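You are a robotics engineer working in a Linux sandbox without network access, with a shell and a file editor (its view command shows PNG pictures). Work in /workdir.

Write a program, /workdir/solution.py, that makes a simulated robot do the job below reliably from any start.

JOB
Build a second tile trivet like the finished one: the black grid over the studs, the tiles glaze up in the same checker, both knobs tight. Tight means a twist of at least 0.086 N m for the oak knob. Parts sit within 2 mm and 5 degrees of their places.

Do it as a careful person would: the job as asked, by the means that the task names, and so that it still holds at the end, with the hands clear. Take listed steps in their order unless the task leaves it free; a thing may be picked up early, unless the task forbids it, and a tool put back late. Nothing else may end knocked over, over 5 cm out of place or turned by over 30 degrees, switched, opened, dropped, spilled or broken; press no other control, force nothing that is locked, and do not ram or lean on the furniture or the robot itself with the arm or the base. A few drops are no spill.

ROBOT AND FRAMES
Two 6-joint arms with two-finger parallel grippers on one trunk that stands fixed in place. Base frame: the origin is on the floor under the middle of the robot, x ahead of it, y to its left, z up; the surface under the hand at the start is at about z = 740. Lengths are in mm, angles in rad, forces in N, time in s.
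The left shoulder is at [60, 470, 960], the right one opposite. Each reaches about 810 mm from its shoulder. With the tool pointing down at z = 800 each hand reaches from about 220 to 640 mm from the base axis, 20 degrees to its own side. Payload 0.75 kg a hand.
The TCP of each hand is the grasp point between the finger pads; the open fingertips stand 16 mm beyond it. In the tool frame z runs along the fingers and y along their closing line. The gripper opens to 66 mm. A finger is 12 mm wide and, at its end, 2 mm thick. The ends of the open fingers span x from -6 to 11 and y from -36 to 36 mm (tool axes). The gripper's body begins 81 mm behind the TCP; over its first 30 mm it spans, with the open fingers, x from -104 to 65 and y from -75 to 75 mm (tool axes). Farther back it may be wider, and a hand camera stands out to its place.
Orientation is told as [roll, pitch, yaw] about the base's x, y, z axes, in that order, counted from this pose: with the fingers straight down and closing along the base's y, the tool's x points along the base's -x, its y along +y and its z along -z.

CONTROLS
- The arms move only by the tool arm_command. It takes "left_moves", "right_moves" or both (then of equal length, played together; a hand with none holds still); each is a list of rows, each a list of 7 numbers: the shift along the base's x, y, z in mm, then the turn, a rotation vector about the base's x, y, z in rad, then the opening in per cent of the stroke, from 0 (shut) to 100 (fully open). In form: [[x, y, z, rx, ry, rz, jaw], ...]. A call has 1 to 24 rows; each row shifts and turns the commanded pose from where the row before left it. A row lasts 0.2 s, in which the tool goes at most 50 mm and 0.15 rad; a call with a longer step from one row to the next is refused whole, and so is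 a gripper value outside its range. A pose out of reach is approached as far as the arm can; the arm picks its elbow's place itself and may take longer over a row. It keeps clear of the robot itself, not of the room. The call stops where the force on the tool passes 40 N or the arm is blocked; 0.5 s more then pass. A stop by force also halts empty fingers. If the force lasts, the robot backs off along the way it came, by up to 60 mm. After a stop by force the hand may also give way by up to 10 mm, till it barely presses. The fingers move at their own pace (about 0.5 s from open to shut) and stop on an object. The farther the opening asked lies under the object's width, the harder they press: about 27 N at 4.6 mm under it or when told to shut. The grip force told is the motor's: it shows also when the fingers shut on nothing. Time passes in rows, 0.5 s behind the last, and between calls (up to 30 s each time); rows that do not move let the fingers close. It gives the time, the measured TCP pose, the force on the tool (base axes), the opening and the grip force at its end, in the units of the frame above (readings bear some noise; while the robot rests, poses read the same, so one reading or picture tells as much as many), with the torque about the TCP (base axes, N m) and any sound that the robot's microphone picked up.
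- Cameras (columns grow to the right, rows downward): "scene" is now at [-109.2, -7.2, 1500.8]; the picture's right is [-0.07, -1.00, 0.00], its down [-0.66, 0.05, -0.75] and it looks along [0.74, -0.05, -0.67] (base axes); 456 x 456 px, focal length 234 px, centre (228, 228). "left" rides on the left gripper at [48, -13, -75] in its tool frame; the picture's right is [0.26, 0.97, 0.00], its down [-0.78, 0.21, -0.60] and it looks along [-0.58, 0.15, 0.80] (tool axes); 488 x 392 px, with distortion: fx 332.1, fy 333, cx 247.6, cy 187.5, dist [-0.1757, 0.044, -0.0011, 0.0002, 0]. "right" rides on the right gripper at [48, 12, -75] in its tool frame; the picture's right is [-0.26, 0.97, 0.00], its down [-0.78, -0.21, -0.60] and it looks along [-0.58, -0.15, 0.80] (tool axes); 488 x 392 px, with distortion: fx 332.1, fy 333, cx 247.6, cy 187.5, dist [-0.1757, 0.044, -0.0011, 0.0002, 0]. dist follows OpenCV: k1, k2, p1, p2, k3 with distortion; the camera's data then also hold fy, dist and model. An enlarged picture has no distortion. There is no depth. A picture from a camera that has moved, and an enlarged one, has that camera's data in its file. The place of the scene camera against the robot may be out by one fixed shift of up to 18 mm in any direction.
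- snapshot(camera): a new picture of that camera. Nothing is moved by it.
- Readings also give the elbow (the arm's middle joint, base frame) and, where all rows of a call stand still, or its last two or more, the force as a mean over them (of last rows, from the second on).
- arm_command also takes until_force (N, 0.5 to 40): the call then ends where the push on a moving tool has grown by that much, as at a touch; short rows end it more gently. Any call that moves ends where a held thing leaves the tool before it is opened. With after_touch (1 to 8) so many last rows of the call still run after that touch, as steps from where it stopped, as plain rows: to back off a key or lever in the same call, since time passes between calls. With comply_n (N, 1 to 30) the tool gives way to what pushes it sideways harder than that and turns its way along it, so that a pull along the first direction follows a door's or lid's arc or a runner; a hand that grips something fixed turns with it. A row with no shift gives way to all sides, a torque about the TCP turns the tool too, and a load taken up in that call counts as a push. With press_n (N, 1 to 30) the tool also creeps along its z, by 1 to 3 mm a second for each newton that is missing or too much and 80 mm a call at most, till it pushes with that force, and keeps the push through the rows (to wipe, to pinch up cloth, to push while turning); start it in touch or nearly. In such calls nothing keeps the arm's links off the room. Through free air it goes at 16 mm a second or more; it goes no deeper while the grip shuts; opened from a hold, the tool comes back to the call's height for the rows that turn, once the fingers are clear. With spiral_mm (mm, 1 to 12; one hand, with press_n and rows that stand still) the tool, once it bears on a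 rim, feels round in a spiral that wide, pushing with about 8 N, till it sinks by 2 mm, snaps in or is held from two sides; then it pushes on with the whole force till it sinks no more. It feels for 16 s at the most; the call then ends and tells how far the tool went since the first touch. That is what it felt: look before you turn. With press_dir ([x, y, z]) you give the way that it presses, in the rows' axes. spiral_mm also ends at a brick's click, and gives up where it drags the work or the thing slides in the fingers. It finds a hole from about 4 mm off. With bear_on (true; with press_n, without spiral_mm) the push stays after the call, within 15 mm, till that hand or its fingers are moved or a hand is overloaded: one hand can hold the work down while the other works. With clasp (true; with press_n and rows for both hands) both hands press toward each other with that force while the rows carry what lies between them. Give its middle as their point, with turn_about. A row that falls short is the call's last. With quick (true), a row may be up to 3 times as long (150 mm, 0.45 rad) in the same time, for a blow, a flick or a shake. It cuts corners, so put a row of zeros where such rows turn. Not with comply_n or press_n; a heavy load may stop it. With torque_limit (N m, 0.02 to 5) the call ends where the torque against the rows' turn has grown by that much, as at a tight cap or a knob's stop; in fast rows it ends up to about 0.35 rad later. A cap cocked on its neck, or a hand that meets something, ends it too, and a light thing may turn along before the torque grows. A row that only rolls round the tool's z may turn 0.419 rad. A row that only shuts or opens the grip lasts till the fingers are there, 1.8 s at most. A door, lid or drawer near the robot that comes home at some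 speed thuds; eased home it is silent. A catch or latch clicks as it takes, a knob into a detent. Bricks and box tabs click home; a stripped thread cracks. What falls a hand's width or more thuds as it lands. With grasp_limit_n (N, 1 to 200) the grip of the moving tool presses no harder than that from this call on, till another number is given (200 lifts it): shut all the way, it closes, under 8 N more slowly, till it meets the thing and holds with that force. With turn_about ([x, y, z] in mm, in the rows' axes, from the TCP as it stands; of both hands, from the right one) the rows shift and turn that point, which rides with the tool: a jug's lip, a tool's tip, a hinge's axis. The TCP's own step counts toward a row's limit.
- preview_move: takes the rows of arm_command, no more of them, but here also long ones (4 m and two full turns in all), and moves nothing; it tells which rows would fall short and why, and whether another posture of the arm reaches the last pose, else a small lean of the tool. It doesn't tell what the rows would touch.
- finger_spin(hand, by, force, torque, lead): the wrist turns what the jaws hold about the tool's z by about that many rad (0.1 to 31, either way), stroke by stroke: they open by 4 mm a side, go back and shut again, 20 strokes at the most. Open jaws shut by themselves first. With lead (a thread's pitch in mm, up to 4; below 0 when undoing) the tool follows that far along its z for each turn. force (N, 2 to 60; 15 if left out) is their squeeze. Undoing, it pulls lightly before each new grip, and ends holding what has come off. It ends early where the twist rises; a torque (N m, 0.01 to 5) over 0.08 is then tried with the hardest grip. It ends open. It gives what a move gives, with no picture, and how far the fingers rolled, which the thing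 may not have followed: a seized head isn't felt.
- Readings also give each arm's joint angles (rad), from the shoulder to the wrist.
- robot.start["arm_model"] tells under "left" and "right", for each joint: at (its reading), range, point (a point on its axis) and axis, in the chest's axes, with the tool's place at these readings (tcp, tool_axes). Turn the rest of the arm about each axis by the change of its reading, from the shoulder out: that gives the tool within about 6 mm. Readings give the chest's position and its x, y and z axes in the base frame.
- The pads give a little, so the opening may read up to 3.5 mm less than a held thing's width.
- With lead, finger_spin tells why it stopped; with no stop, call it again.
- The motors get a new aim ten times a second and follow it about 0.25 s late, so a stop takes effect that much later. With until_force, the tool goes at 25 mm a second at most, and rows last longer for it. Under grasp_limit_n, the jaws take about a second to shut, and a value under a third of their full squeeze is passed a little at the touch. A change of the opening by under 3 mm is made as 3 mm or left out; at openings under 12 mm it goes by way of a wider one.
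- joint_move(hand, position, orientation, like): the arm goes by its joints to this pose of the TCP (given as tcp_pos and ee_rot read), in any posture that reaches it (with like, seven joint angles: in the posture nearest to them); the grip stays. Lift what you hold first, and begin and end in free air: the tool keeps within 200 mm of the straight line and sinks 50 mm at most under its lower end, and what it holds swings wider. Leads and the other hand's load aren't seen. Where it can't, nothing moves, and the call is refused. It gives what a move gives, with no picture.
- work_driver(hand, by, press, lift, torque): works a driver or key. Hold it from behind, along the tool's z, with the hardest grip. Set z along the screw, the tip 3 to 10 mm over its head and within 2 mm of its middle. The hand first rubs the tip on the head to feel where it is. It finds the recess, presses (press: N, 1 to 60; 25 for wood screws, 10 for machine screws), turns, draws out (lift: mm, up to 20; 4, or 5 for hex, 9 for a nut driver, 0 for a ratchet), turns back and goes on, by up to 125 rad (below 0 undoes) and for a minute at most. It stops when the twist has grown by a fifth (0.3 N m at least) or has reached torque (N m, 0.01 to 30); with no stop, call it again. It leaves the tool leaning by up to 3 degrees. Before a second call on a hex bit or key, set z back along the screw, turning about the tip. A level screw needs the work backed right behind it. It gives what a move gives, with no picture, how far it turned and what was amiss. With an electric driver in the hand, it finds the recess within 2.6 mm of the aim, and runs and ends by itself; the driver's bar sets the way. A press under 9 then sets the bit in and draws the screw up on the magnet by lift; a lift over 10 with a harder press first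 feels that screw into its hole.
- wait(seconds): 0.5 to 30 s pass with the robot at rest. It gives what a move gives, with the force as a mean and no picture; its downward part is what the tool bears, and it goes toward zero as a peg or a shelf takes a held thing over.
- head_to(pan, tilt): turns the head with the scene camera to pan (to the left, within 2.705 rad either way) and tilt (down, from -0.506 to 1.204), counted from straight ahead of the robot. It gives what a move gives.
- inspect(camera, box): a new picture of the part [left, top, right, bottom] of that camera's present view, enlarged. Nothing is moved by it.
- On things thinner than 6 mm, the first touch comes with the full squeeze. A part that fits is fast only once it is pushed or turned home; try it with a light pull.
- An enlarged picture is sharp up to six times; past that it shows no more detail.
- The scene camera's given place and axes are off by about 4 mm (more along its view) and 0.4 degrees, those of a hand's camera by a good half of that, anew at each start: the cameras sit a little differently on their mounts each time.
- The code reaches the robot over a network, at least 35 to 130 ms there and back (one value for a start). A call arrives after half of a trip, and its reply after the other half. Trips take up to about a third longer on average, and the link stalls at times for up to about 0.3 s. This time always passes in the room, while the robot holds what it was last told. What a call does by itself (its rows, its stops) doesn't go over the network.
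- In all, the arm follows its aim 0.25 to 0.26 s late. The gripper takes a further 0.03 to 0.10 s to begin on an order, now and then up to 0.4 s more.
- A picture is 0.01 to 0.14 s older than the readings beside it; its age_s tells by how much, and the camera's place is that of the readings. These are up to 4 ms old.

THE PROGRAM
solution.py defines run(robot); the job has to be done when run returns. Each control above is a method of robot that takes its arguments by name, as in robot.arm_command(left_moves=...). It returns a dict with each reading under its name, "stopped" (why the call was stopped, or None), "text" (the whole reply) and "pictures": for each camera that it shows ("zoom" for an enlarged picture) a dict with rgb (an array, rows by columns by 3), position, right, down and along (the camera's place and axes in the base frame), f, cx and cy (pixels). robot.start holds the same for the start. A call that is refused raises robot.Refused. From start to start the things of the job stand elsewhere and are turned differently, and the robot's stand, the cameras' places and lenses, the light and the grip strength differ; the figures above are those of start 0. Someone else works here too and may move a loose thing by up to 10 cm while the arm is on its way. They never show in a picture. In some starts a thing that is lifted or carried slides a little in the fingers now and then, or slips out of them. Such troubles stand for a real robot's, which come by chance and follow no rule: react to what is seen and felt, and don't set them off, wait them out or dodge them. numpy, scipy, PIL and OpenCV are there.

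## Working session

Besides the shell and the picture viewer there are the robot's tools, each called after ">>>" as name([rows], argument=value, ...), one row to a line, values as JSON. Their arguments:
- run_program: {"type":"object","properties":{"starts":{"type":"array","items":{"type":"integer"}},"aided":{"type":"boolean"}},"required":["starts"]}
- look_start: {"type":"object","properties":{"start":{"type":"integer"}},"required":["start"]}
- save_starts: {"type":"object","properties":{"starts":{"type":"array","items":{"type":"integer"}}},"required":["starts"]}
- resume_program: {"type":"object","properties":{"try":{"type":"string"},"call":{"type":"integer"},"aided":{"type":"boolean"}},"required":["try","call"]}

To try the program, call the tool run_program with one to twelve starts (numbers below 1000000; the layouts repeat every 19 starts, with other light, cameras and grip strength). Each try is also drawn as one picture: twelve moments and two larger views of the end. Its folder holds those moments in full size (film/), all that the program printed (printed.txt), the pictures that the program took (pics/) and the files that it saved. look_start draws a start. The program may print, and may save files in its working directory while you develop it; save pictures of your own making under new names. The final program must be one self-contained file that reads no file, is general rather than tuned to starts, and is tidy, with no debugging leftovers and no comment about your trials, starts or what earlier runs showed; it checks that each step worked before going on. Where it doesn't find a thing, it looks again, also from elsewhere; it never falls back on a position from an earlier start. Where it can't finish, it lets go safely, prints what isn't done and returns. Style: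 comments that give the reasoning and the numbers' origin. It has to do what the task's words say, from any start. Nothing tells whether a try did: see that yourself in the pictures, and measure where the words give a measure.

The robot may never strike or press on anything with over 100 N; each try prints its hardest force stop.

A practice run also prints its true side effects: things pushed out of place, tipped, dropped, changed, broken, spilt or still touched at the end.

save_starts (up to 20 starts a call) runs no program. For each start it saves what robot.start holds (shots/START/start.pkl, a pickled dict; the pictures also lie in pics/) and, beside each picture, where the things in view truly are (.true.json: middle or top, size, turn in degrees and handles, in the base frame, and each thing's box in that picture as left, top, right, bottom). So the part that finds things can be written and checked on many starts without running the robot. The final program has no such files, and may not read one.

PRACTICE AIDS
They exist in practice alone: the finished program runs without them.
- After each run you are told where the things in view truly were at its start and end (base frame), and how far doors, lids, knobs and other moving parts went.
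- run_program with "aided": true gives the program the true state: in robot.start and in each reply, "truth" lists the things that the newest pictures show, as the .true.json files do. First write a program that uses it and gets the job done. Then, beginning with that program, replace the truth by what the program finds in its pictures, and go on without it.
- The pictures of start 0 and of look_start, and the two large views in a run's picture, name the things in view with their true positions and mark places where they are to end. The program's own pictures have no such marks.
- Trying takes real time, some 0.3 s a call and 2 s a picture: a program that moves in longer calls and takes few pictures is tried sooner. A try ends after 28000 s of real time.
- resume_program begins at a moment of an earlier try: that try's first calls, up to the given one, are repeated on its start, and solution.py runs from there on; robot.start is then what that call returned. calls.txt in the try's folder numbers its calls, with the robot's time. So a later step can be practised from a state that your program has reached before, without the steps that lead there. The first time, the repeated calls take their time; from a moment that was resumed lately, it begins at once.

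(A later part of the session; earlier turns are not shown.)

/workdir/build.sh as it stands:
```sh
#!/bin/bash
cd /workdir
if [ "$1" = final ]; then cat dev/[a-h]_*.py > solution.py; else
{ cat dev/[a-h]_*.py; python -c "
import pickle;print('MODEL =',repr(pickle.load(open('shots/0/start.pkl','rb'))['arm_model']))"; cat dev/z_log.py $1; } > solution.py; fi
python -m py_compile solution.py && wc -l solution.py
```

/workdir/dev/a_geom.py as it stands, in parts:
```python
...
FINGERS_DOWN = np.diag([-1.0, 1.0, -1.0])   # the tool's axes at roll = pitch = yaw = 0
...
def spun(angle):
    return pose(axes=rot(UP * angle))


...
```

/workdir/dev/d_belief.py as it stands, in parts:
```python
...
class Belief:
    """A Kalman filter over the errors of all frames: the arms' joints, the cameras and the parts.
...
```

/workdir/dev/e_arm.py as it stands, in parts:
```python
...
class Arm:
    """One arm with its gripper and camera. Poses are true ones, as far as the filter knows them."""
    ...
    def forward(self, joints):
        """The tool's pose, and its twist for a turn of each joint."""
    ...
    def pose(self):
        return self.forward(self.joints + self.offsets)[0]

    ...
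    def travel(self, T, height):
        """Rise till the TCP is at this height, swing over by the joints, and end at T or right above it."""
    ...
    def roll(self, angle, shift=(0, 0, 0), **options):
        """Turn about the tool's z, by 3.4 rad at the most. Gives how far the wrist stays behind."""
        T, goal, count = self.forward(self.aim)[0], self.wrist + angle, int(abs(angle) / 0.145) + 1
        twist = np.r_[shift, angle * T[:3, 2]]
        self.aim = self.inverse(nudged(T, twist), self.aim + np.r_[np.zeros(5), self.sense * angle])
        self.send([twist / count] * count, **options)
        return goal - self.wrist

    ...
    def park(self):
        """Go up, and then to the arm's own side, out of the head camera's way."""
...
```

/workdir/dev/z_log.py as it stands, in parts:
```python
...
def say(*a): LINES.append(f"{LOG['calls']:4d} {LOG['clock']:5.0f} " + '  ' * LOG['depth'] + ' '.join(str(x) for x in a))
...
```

```bash
cd /workdir; grep 'roll: [0-9]\|TRUE\|thread_knob:\|TROUBLE\|>>\|take_stock:\|see stud' runs/021_start5/log.txt | cut -c1-150 | head -150
```

```text
  12   513 take_stock: edge 246.0 on True filled 9 loose k[ 493 -449  738]0.95 k[ 294 -363  737]0.89
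  26   545   see stud 1.00 d1.4/0.3 [346.4 -96.1 765.8] yaw93.0 tilt0.1
  36   555   thread_knob: True [ 1.13 -0.18  3.39]
  36   555   TRUE plinth [342.0, 9.0, 758.0] y93.0 t0 | k knob [296.0, -363.0, 756.0] y-77.0 t0 | k knob [348.0, -98.0, 787.0] y59.0 t0
  36   555   thread_knob: 
  37   560     roll: 1.92 short 0.017 lag 0.004 M0.08 w28.2 at[345.9 -96.5 795.8]
  43   576     roll: 3.30 short -0.008 lag 0.003 M0.06 w28.2 at[344.6 -96.2 797.1]
  48   591     roll: 3.30 short -0.011 lag 0.000 M-0.05 w28.2 at[345.  -96.5 798.9]
  53   604     roll: 3.30 short -0.013 lag -0.001 M-0.04 w28.2 at[345.9 -96.8 799. ]
  58   618     roll: 3.30 short -0.017 lag 0.003 M0.02 w28.2 at[345.3 -97.  797.3]
  63   631     roll: 3.30 short -0.011 lag 0.007 M0.03 w28.2 at[345.4 -96.2 795.9]
  68   645     roll: 3.30 short -0.016 lag 0.004 M-0.02 w28.2 at[345.3 -96.3 796.1]
  73   659     roll: 3.30 short -0.011 lag 0.014 M0.05 w28.2 at[346.1 -97.1 795.4]
  78   672     roll: 3.30 short -0.010 lag 0.018 M0.02 w28.2 at[345.3 -96.8 792.4]
  83   686     roll: 3.30 short -0.009 lag 0.011 M-0.06 w28.2 at[346.3 -96.1 793.6]
  88   700     roll: 3.30 short -0.012 lag 0.013 M0.04 w28.2 at[347.3 -96.2 793.4]
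  93   714     roll: 3.30 short 0.014 lag 0.039 M0.15 w28.2 at[347.  -97.1 794.4]
  98   723     >> arm_command stopped in row 3 (right hand): the torque grew by the amount asked; the commanded pose is now the measured one
  98   723     roll: 3.30 short 3.158 lag -0.005 M-0.29 w28.2 at[344.9 -96.8 793.6]
  99   724     roll: 0.10 short 0.057 lag 0.052 M0.2 w28.2 at[344.5 -96.7 793.6]
  99   724   TRUE plinth [342.0, 7.0, 758.0] y92.0 t0 | k knob [296.0, -363.0, 756.0] y-77.0 t0 | k knob [347.0, -100.0, 781.0] y33.0 t0
 134   796   see stud 1.00 d0.6/0.1 [337.4 115.2 765.8] yaw92.2 tilt0.1
 144   806   thread_knob: True [ 1.   -0.01  5.25]
 144   806   TRUE plinth [342.0, 7.0, 758.0] y93.0 t0 | k knob [337.0, 114.0, 787.0] y107.0 t0 | k knob [347.0, -100.0, 781.0] y33.0 t0
 144   806   thread_knob: 
 145   811     roll: 2.74 short 0.008 lag 0.005 M0.03 w28.2 at[339.2 113.3 798.7]
 151   828     roll: 3.30 short 0.003 lag 0.006 M0.06 w27.0 at[334.2 115.4 794.8]
 156   844     roll: 3.30 short 0.013 lag 0.013 M0.09 w28.2 at[337.6 114.6 798. ]
 161   858     roll: 3.30 short 0.009 lag 0.006 M0.01 w28.2 at[338.4 114.5 798.2]
 166   874     roll: 3.30 short 0.026 lag 0.014 M0.09 w28.2 at[338.  115.  795.4]
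 171   890     roll: 3.30 short 0.026 lag 0.012 M0.07 w28.2 at[337.4 115.1 793.9]
 176   907     roll: 3.30 short 0.037 lag 0.018 M0.11 w28.0 at[337.  114.9 793.7]
 181   923     roll: 3.30 short 0.033 lag 0.012 M0.02 w28.2 at[337.6 114.6 793.4]
 186   940     roll: 3.30 short 0.037 lag 0.010 M-0.03 w27.0 at[337.7 115.2 791.5]
 191   956     roll: 3.30 short 0.052 lag 0.022 M0.08 w26.8 at[337.4 115.4 792.3]
 192   957     roll: 0.10 short -0.004 lag 0.018 M0.06 w26.8 at[337.6 115.5 792. ]
 197   972     roll: 3.30 short 0.056 lag 0.020 M0.1 w26.8 at[338.6 115.9 793.1]
 198   973     roll: 0.10 short -0.004 lag 0.016 M-0.01 w26.8 at[338.9 116.1 791.6]
 203   988     >> arm_command stopped in row 17 (left hand): the torque grew by the amount asked; the commanded pose is now the measured one
 203   988     roll: 3.30 short 0.989 lag -0.003 M-0.23 w28.0 at[338.1 116.8 793.6]
 204   988     roll: 0.10 short 0.048 lag 0.045 M0.21 w28.0 at[338.2 116.8 793.5]
 204   988   TRUE plinth [342.0, 9.0, 760.0] y93.0 t1 | k knob [337.0, 116.0, 784.0] y90.0 t1 | k knob [347.0, -98.0, 781.0] y33.0 t1
 216   994 take_stock: edge 252.0 on True filled 9 loose 
```

```bash
cd /workdir; grep -n " 806.[0-9] s" runs/021_start5/calls.txt | head -3; cat > dev/x_knob.py <<'E'

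def _run(robot):
    B = Belief(); arm = Arm(robot, B, 'left'); arm.park()
    T = pose((340, 115, 850), FINGERS_DOWN) @ spun(0.8)
    arm.travel(T, 850)
    def rep(t): say(t, (1000 * (arm.aim - arm.joints)).round(0), np.degrees(arm.reading[:2, 2]).round(1), np.degrees(arm.forward(arm.aim)[0][:2, 2]).round(1), arm.reading[:3, 3].round(1), arm.forward(arm.aim)[0][:3, 3].round(1))
    rep('start')
    for k in range(7):
        for share in (0.5, 1.0): arm.roll(-share * (arm.wrist + 1.6), 0.6 * (T[:3, 3] - arm.position) * (k > 3))
        rep('back')
        arm.roll(3.3, **(dict(torque_limit=0.12) if k > 1 else {})); rep('fwd ')
E
./build.sh dev/x_knob.py
```

```text
431:431 806.4 s arm_command
432:432 806.4 s snapshot
1755 solution.py
```

>>> run_program(starts=[5])

```text
start 5: the program ran to its end; ended at 85 s after 24 calls; force stops 0; side effects: none; picture: runs/022_start5/film.png
truly, at the start (base frame, mm): bare oak plinth middle [428.0, 23.0, 758.0], turned 162.0 degrees; black tile grid middle [418.0, -280.0, 764.0], turned -90.0 degrees; green tile middle [341.0, 372.0, 756.0], turned -30.0 degrees; cream tile middle [337.0, 222.0, 755.0], turned -130.0 degrees; green tile middle [372.0, 292.0, 756.0], turned -83.0 degrees; cream tile middle [451.0, 224.0, 756.0], turned -82.0 degrees; green tile middle [440.0, 371.0, 756.0], turned -87.0 degrees; cream tile middle [445.0, 298.0, 756.0], turned -89.0 degrees; green tile middle [519.0, 303.0, 756.0], turned -86.0 degrees; cream tile middle [569.0, 240.0, 753.0], turned -84.0 degrees; green tile middle [514.0, 377.0, 756.0], turned -84.0 degrees; oak knob middle [296.0, -363.0, 756.0], turned -77.0 degrees; oak knob middle [495.0, -450.0, 756.0], turned 55.0 degrees; grid board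 middle [418.0, -280.0, 750.0], turned -90.0 degrees; tile board middle [445.0, 298.0, 744.0], turned -86.0 degrees
truly, at the end (base frame, mm): bare oak plinth middle [428.0, 23.0, 758.0], turned 162.0 degrees; black tile grid middle [418.0, -280.0, 764.0], turned -90.0 degrees; green tile middle [341.0, 372.0, 756.0], turned -30.0 degrees; cream tile middle [337.0, 222.0, 755.0], turned -130.0 degrees; green tile middle [372.0, 292.0, 756.0], turned -83.0 degrees; cream tile middle [451.0, 224.0, 756.0], turned -82.0 degrees; green tile middle [440.0, 371.0, 756.0], turned -87.0 degrees; cream tile middle [445.0, 298.0, 756.0], turned -89.0 degrees; green tile middle [519.0, 303.0, 756.0], turned -86.0 degrees; cream tile middle [569.0, 240.0, 753.0], turned -84.0 degrees; green tile middle [514.0, 377.0, 756.0], turned -84.0 degrees; oak knob middle [296.0, -363.0, 756.0], turned -77.0 degrees; oak knob middle [495.0, -450.0, 756.0], turned 55.0 degrees; tile board middle [445.0, 298.0, 744.0], turned -86.0 degrees; grid board middle [418.0, -280.0, 750.0], turned -90.0 degrees; finished tile trivet middle [737.0, 32.0, 769.0], turned -70.0 degrees
  24    85 cpu 0
```

```bash
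cd /workdir; grep -v 'roll' runs/022_start5/log.txt | cut -c1-170 | head -90
```

```text
   3     8 travel: left miss[-0.4  1.  -2.5] [ 0.1 -0.1 -0.2] F[-7.  7.  1.]
   3     8 start [  2.  -5. -20.   1.   7.   3.] [0.1 0.1] [ 0.7 -0.8] [339.6 116.  847.5] [342.5 110.3 855.2]
   5    12 back [  1. -11.  -6.   1.  -4.   1.] [0.  0.2] [ 0.7 -0.8] [340.5 113.7 848.6] [342.5 110.3 855.2]
   6    17 fwd  [  0. -11.  -6.   3.   2.  -5.] [ 0.3 -0. ] [ 0.7 -0.8] [341.2 113.  848.5] [342.5 110.3 855.2]
   8    23 back [  1. -12.  -5.  -3.   4.   7.] [ 0.1 -0.3] [ 0.7 -0.8] [340.8 112.  848.3] [342.5 110.3 855.2]
   9    28 fwd  [ -0. -13.  -3.   2.  -0.  -5.] [ 0.2 -0. ] [ 0.7 -0.8] [341.2 112.5 848.6] [342.5 110.3 855.2]
  11    34 back [  0. -13.  -4.   4.   3.  -2.] [ 0.3 -0. ] [ 0.7 -0.8] [341.6 112.6 848. ] [342.5 110.3 855.2]
  12    40 fwd  [  1. -14.  -4.  -2. -10.   0.] [-0.4  0.4] [ 0.7 -0.8] [339.4 114.1 848. ] [342.5 110.3 855.2]
  14    46 back [ -0. -14.  -9.   4.   9.   0.] [ 0.4 -0.1] [ 0.7 -0.8] [341.2 112.8 846.8] [342.5 110.3 855.2]
  15    51 fwd  [  1. -14.  -6.  -0.  -7.  -5.] [-0.3  0.4] [ 0.7 -0.8] [339.7 114.6 847.1] [342.5 110.3 855.2]
  17    57 back [ -2. -22.  -8.  -1.  14.   1.] [ 0.1 -0.1] [ 0.7 -0.8] [340.7 113.4 846.4] [343.  112.1 858.5]
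  18    62 fwd  [ -0. -21.  -5.   1.  -7.  -7.] [-0.4  0.7] [ 0.7 -0.8] [339.8 116.2 847.9] [343.  112.1 858.5]
  20    68 back [ -2. -22. -14.   1.  15.   1.] [-0.   0.2] [ 0.7 -0.8] [340.2 115.  847. ] [343.3 112.1 860.8]
  21    74 fwd  [ -1. -22.   1.  -4. -13.  -8.] [-0.7  0.7] [ 0.7 -0.8] [339.6 115.1 850.9] [343.3 112.1 860.8]
  23    80 back [ -3. -23. -14.   1.  16.   1.] [0.  0.2] [ 0.7 -0.8] [340.1 115.7 846.3] [343.5 113.3 860.3]
  24    85 fwd  [  0. -23.   4.  -2. -18.  -8.] [-0.7  0.8] [ 0.7 -0.8] [340.5 116.8 851.1] [343.5 113.3 860.3]
  24    85 cpu 0
```

```bash
cd /workdir && ls && ls dev && wc -l dev/*.py && cat build.sh && cat dev/e_arm.py
```

```text
__pycache__
build.sh
dev
dump.py
ed.py
lib.py
m1.py
m10.py
m11.py
m2.py
m3.py
m4.py
m5.py
m6.py
m7.py
m8.py
m9.py
mont.py
mosaics.pkl
pics
reach.py
rp.py
runs
shots
solution.py
start0
t1.py
t10.py
t11.py
t12.py
t2.py
t3.py
t4.py
t5.py
t6.py
t7.py
t8.py
t9.py
tools_list.py
v
x1.py
x2.py
x3.py
x4.py
x5.py
a_geom.py
b_shapes.py
base.py
c_view.py
d_belief.py
e1.py
e2.py
e3.py
e4.py
e5.py
e_arm.py
f_survey.py
g_grasp.py
h_job.py
kin.py
vis0.py
x_knob.py
x_true.py
z_log.py
    99 dev/a_geom.py
   164 dev/b_shapes.py
    33 dev/base.py
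   192 dev/c_view.py
   100 dev/d_belief.py
    20 dev/e1.py
    22 dev/e2.py
    30 dev/e3.py
    34 dev/e4.py
    81 dev/e5.py
   272 dev/e_arm.py
   186 dev/f_survey.py
    77 dev/g_grasp.py
   553 dev/h_job.py
    24 dev/kin.py
    63 dev/vis0.py
    11 dev/x_knob.py
     3 dev/x_true.py
   100 dev/z_log.py
  2064 total
#!/bin/bash
cd /workdir
if [ "$1" = final ]; then cat dev/[a-h]_*.py > solution.py; else
{ cat dev/[a-h]_*.py; python -c "
import pickle;print('MODEL =',repr(pickle.load(open('shots/0/start.pkl','rb'))['arm_model']))"; cat dev/z_log.py $1; } > solution.py; fi
python -m py_compile solution.py && wc -l solution.py
# ---------------------------------------------------------------- an arm

JOINTS = [0, 1, 3, 4, 5, 6]     # the readings list a seventh joint that never moves
OPEN, WRIST = 66.0, 200.0       # the jaws' stroke; from the wrist's middle to the TCP
# Friction lets each motor's aim move by about so much (rad) to either side before its joint follows.
PLAY = np.array([2.5, 11.0, 7.0, 1.5, 1.5, 1.5]) / 1000
# Mid-way through that play, the aim lies about so far from the joint, which the arm's weight pulls down.
SAG = np.array([0.0, -15.0, -6.0, 0.0, 0.0, 0.0]) / 1000
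# The share of a joint's error (rad) that changes with the posture.
PASSING = np.array([1.5, 2.5, 2.5, 3.0, 3.0, 3.0]) / 1000


class Trouble(Exception):
    """A step did not work."""


class Arm:
    """One arm with its gripper and camera. Poses are true ones, as far as the filter knows them."""

    def __init__(self, robot, belief, side):
        self.robot, self.belief, self.side = robot, belief, side
        model, chest = robot.start['arm_model'][side], np.array(robot.start['chest position'])
        self.zero, self.limits = np.array(model['at'])[JOINTS], np.array(model['range'])[JOINTS]
        self.pivots, self.axes = np.array(model['point'])[JOINTS] + chest, unit(np.array(model['axis'])[JOINTS])
        self.home = pose(model['tcp'] + chest, square_up(np.array(model['tool_axes']).T))
        self.sense = np.sign(self.axes[5] @ self.home[:3, 2])       # the two arms mirror each other
        self.steady, self.passing = np.zeros(6), np.zeros(6)
        self.span = belief.add(self, np.r_[[0.03] * 6, PASSING])
        self.joints = self.zero
        # The elbow is kept 0.4 rad short of straight, and the wrist bent, away from the singular postures.
        self.usable = self.limits + (0.1, -0.1)
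        self.usable[1, 1] += 0.06
        self.usable[2, 0], self.usable[4, 0] = 0.6, 0.25
        self.read(robot.start)
        self.aim, self.heading = self.joints.copy(), np.zeros(6)
        self.sag = SAG
        self.jaw = OPEN
        self.mount = inv(self.reading) @ View(robot.start['pictures'][side]).told
        self.camera = Body(belief, self.mount, [2.0] * 3 + [0.003] * 3, self)

    # ---- kinematics

    def forward(self, joints):
        """The tool's pose, and its twist for a turn of each joint."""
        T, axes, pivots = np.eye(4), [], []
        for axis, pivot, turn in zip(self.axes, self.pivots, rot(self.axes * (joints - self.zero)[:, None])):
            axes.append(T[:3, :3] @ axis)
            pivots.append(apply(T, pivot))
            T = T @ pose(pivot - turn @ pivot, turn)
        T = T @ self.home
        return T, np.hstack([np.cross(axes, T[:3, 3] - pivots), axes]).T

    def inverse(self, T, near):
        """The joints next to near that bring the tool to T; None where there are none."""
        joints = np.array(near, float)
        for _ in range(40):
            at, slope = self.forward(joints)
            step = np.linalg.lstsq(slope, twist_between(at, T), rcond=1e-7)[0]
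            joints += step * min(1.0, 0.4 / max(abs(step).max(), 1e-12))
            if abs(step).max() < 1e-5:
                return joints if norm(twist_between(at, T)) < 0.1 else None
        return None

    def posture(self, T):
        """The readings at which the tool truly stands at T, elbow up; None where it can't."""
        wrist = apply(T, -WRIST * UP) - self.pivots[1]
        if norm(wrist) > 600:
            return None
        seed = self.zero.copy()
        seed[0] += self.axes[0, 2] * wrap(bearing(wrist) - bearing(self.pivots[4] - self.pivots[1]))
        at, slope = self.forward(seed)
        seed[5] += slope[5, 5] * wrap(bearing(T[:3, 1]) - bearing(at[:3, 1]))
        joints = self.inverse(T, seed)
        if joints is None:
            return None
        joints = wrap(joints - self.offsets)
        return joints if self.margins(joints).min() > 0 else None

    def margins(self, joints):
        return np.minimum(joints - self.usable[:, 0], self.usable[:, 1] - joints)

    def strain(self, *poses):
        """How awkward the worst of these poses is: near 0 with room to spare, 1 at a limit."""
        worst = 0.0
        for T in poses:
            joints = self.posture(T)
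            if joints is None:
                return np.inf
            worst = max(worst, np.exp(-self.margins(joints) / 0.15).sum())
        return worst

    # ---- as a frame in the filter

    @property
    def offsets(self):
        return self.steady + self.passing

    @property
    def pose(self):
        return self.forward(self.joints + self.offsets)[0]

    @property
    def position(self):
        return self.pose[:3, 3]

    def correct(self, errors):
        self.steady, self.passing = self.steady + errors[:6], self.passing + errors[6:]

    def motion(self):
        T, slope = self.forward(self.joints + self.offsets)
        slope[:3] += skew(T[:3, 3]) @ slope[3:]
        motion = np.zeros((6, len(self.belief.cov)))
        motion[:, self.span] = np.hstack([slope, slope])
        return motion

    # ---- readings and pictures

    def read(self, reply):
        side = self.side
        self.width, self.force = reply[side + '_width'], np.array(reply[side + '_ft_force'])
        self.moment = np.array(reply[side + '_moment'])
        axes = Rotation.from_euler('xyz', reply[side + '_ee_rot']).as_matrix() @ FINGERS_DOWN
        self.take_reading(pose(reply[side + '_tcp_pos'], axes), np.array(reply[side + '_joint angles'])[JOINTS])

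    def take_reading(self, T, rough):
        # The pose is told more finely than the joints are.
        joints = self.inverse(T, rough)
        joints = rough if joints is None else joints
        way = norm(joints - self.joints)
        keep = np.exp(-way / 0.8 - 0.04 * min(1.0, way / 0.003))
        self.passing *= keep
        self.belief.blur(slice(self.span.start + 6, self.span.stop), PASSING * np.sqrt(1 - keep ** 2), keep)
        self.reading, self.joints = T, joints

    def look(self, calibrate=False):
        """A new picture, less what the fingers cover. To calibrate, the fingers place the camera first."""
        view = View(self.robot.snapshot(camera=self.side)['pictures'][self.side])
        self.take_reading(view.told @ inv(self.mount), self.joints)
        if calibrate:
            T, slope = self.belief.relation(self.camera, self)
            fitted, cov, support = match(view, fingers_shape(self.width), T, slope @ self.belief.cov @ slope.T, [])
            if support > 0.6:
                self.belief.measure(self.camera, self, fitted, cov)
        for side in (-1, 1):
            finger = [finger_section(self.width, side, back) for back in (0, 15, 30, 45, 55, 62)]
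            knuckle = [(x, side * (self.width / 2 + y), z) for x in (-25, 0, 27) for y in (4, 20, 45)
                       for z in (-30, -50)]
            for corners in (np.vstack(finger), knuckle):
                view.cover(apply(inv(self.camera.local), corners), 4)
        return view

    # ---- moving

    def send(self, twists, **options):
        """One call of the arm. Gives why it stopped, if it did."""
        rows = [[*map(float, twist), 100 * self.jaw / OPEN] for twist in twists]
        reply = self.robot.arm_command(**{self.side + '_moves': rows}, **options)
        self.read(reply)
        if reply['stopped'] or 'press_n' in options:       # then the robot has set the motors' aim by itself
            self.aim, self.heading = self.joints + self.sag, np.zeros(6)
        return reply['stopped']

    def follow(self, way):
        """Run through postures, a row each. The aim leads each joint by its play, whichever way it turns."""
        aims, last = [], self.joints
        for joints in way:
            turning = abs(joints - last) > (0.0015 if len(way) == 1 else 0.0003)
            self.heading = np.where(turning, np.sign(joints - last), self.heading)
            lead = self.sag + self.heading * PLAY
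            if not aims:
                aims.append(np.where(turning, last + lead, self.aim))
            aims.append(np.where(turning, joints + lead, aims[-1]))
            last = np.where(turning, joints, last)
        poses = [self.forward(aim)[0] for aim in [self.aim] + aims]
        rows = [twist_between(a, b) for a, b in zip(poses, poses[1:])]
        self.aim = aims[-1]
        for first in range(0, len(rows), 24):
            stopped = self.send(rows[first:first + 24])
            if stopped:
                raise Trouble(f'the {self.side} arm stopped: {stopped}')

    def way_through(self, poses, pace):
        """Postures along straight lines through these poses, so many mm (or 1/300 rad) a row."""
        way, start, joints = [], self.pose, self.joints + self.offsets
        for T in poses:
            twist = twist_between(start, T)
            count = int(max(norm(twist[:3]), 300 * norm(twist[3:])) / pace) + 1
            for k in range(count):
                joints = self.inverse(nudged(start, twist * (k + 1) / count), joints)
                if joints is None or self.margins(joints - self.offsets).min() < -0.25:
                    raise Trouble(f'the {self.side} arm does not reach')
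                way.append(joints - self.offsets)
            start = T
        return way

    def push(self, poses, pace):
        """Go through poses that may lie inside things: the soft joints then press with 1.4 N a mm."""
        self.follow(self.way_through(poses, pace))

    def arrive(self, way):
        """Follow a way through free air, and learn from the miss how far the joints sag here."""
        moved = abs(way[-1] - self.joints) > 0.0015
        self.follow(way)
        self.sag = np.clip(self.sag + 0.6 * moved * (way[-1] - self.joints), -0.05, 0.05)

    def move(self, T, pace=25.0):
        self.arrive(self.way_through([T], pace))

    def settle(self, T, within, lever=40.0, tries=6):
        """Move to T again and again, till points so far from the fingers are within so many mm."""
        for attempt in range(tries + 1):
            miss = twist_between(self.pose @ pose(FINGERTIP), T @ pose(FINGERTIP))
            if max(norm(miss[:2]) + lever * abs(miss[5]), abs(miss[2]) / 1.5) < within:
                return True
            if attempt < tries:
                self.move(T, 12.0)
        return False

    def travel(self, T, height):
        """Rise till the TCP is at this height, swing over by the joints, and end at T or right above it."""
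        here, goal = self.pose, raised(T, max(0.0, height - T[2, 3]))
        start, end = raised(here, max(0.0, height - here[2, 3])), self.posture(goal)
        if end is None:
            raise Trouble(f'the {self.side} arm does not reach')
        way = self.way_through([start], 20.0)
        first = way[-1]
        sweep = self.forward(first)[1] @ (end - first)
        count = int(max(norm(sweep[:3]) / 22, norm(goal[:3, 3] - start[:3, 3]) / 22, abs(end - first).sum() / 0.11)) + 1
        for share in np.arange(1, count + 1) / count:
            joints = first + share * (end - first) + self.offsets
            at = self.forward(joints)[0]
            level = self.inverse(raised(at, (1 - share) * start[2, 3] + share * goal[2, 3] - at[2, 3]), joints)
            way.append((joints if level is None else level) - self.offsets)
        self.arrive(way)

    @property
    def wrist(self):
        """How far the last joint is turned, counted about the tool's z."""
        return self.sense * self.joints[5]

    def roll(self, angle, shift=(0, 0, 0), **options):
        """Turn about the tool's z, by 3.4 rad at the most. Gives how far the wrist stays behind."""
        T, goal, count = self.forward(self.aim)[0], self.wrist + angle, int(abs(angle) / 0.145) + 1
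        twist = np.r_[shift, angle * T[:3, 2]]
        self.aim = self.inverse(nudged(T, twist), self.aim + np.r_[np.zeros(5), self.sense * angle])
        self.send([twist / count] * count, **options)
        return goal - self.wrist

    def grip(self, opening):
        self.jaw = opening
        self.send([np.zeros(6)])

    def relax(self):
        """Take back whatever push the motors' aim still holds."""
        aim = self.joints + self.sag
        twist = twist_between(self.forward(self.aim)[0], self.forward(aim)[0])
        self.aim, self.heading = aim, np.zeros(6)
        self.send([twist / 2] * 2)

    def park(self):
        """Go up, and then to the arm's own side, out of the head camera's way."""
        spot = pose((300, np.sign(self.pivots[0, 1]) * 450, 1100), FINGERS_DOWN)
        if self.reading[2, 3] < TABLE + 150:
            self.send([np.r_[UP * 25, 0, 0, 0]] * int((TABLE + 175 - self.reading[2, 3]) / 25))
        if norm(self.reading[:3, 3] - spot[:3, 3]) > 30:
            like = np.zeros(7)
            like[JOINTS] = self.posture(spot)
            self.read(self.robot.joint_move(hand=self.side, position=spot[:3, 3].tolist(),
                                            orientation=[0.0, 0.0, 0.0], like=like.tolist()))
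            self.aim, self.heading, self.sag = self.inverse(spot, self.joints), np.zeros(6), SAG
```

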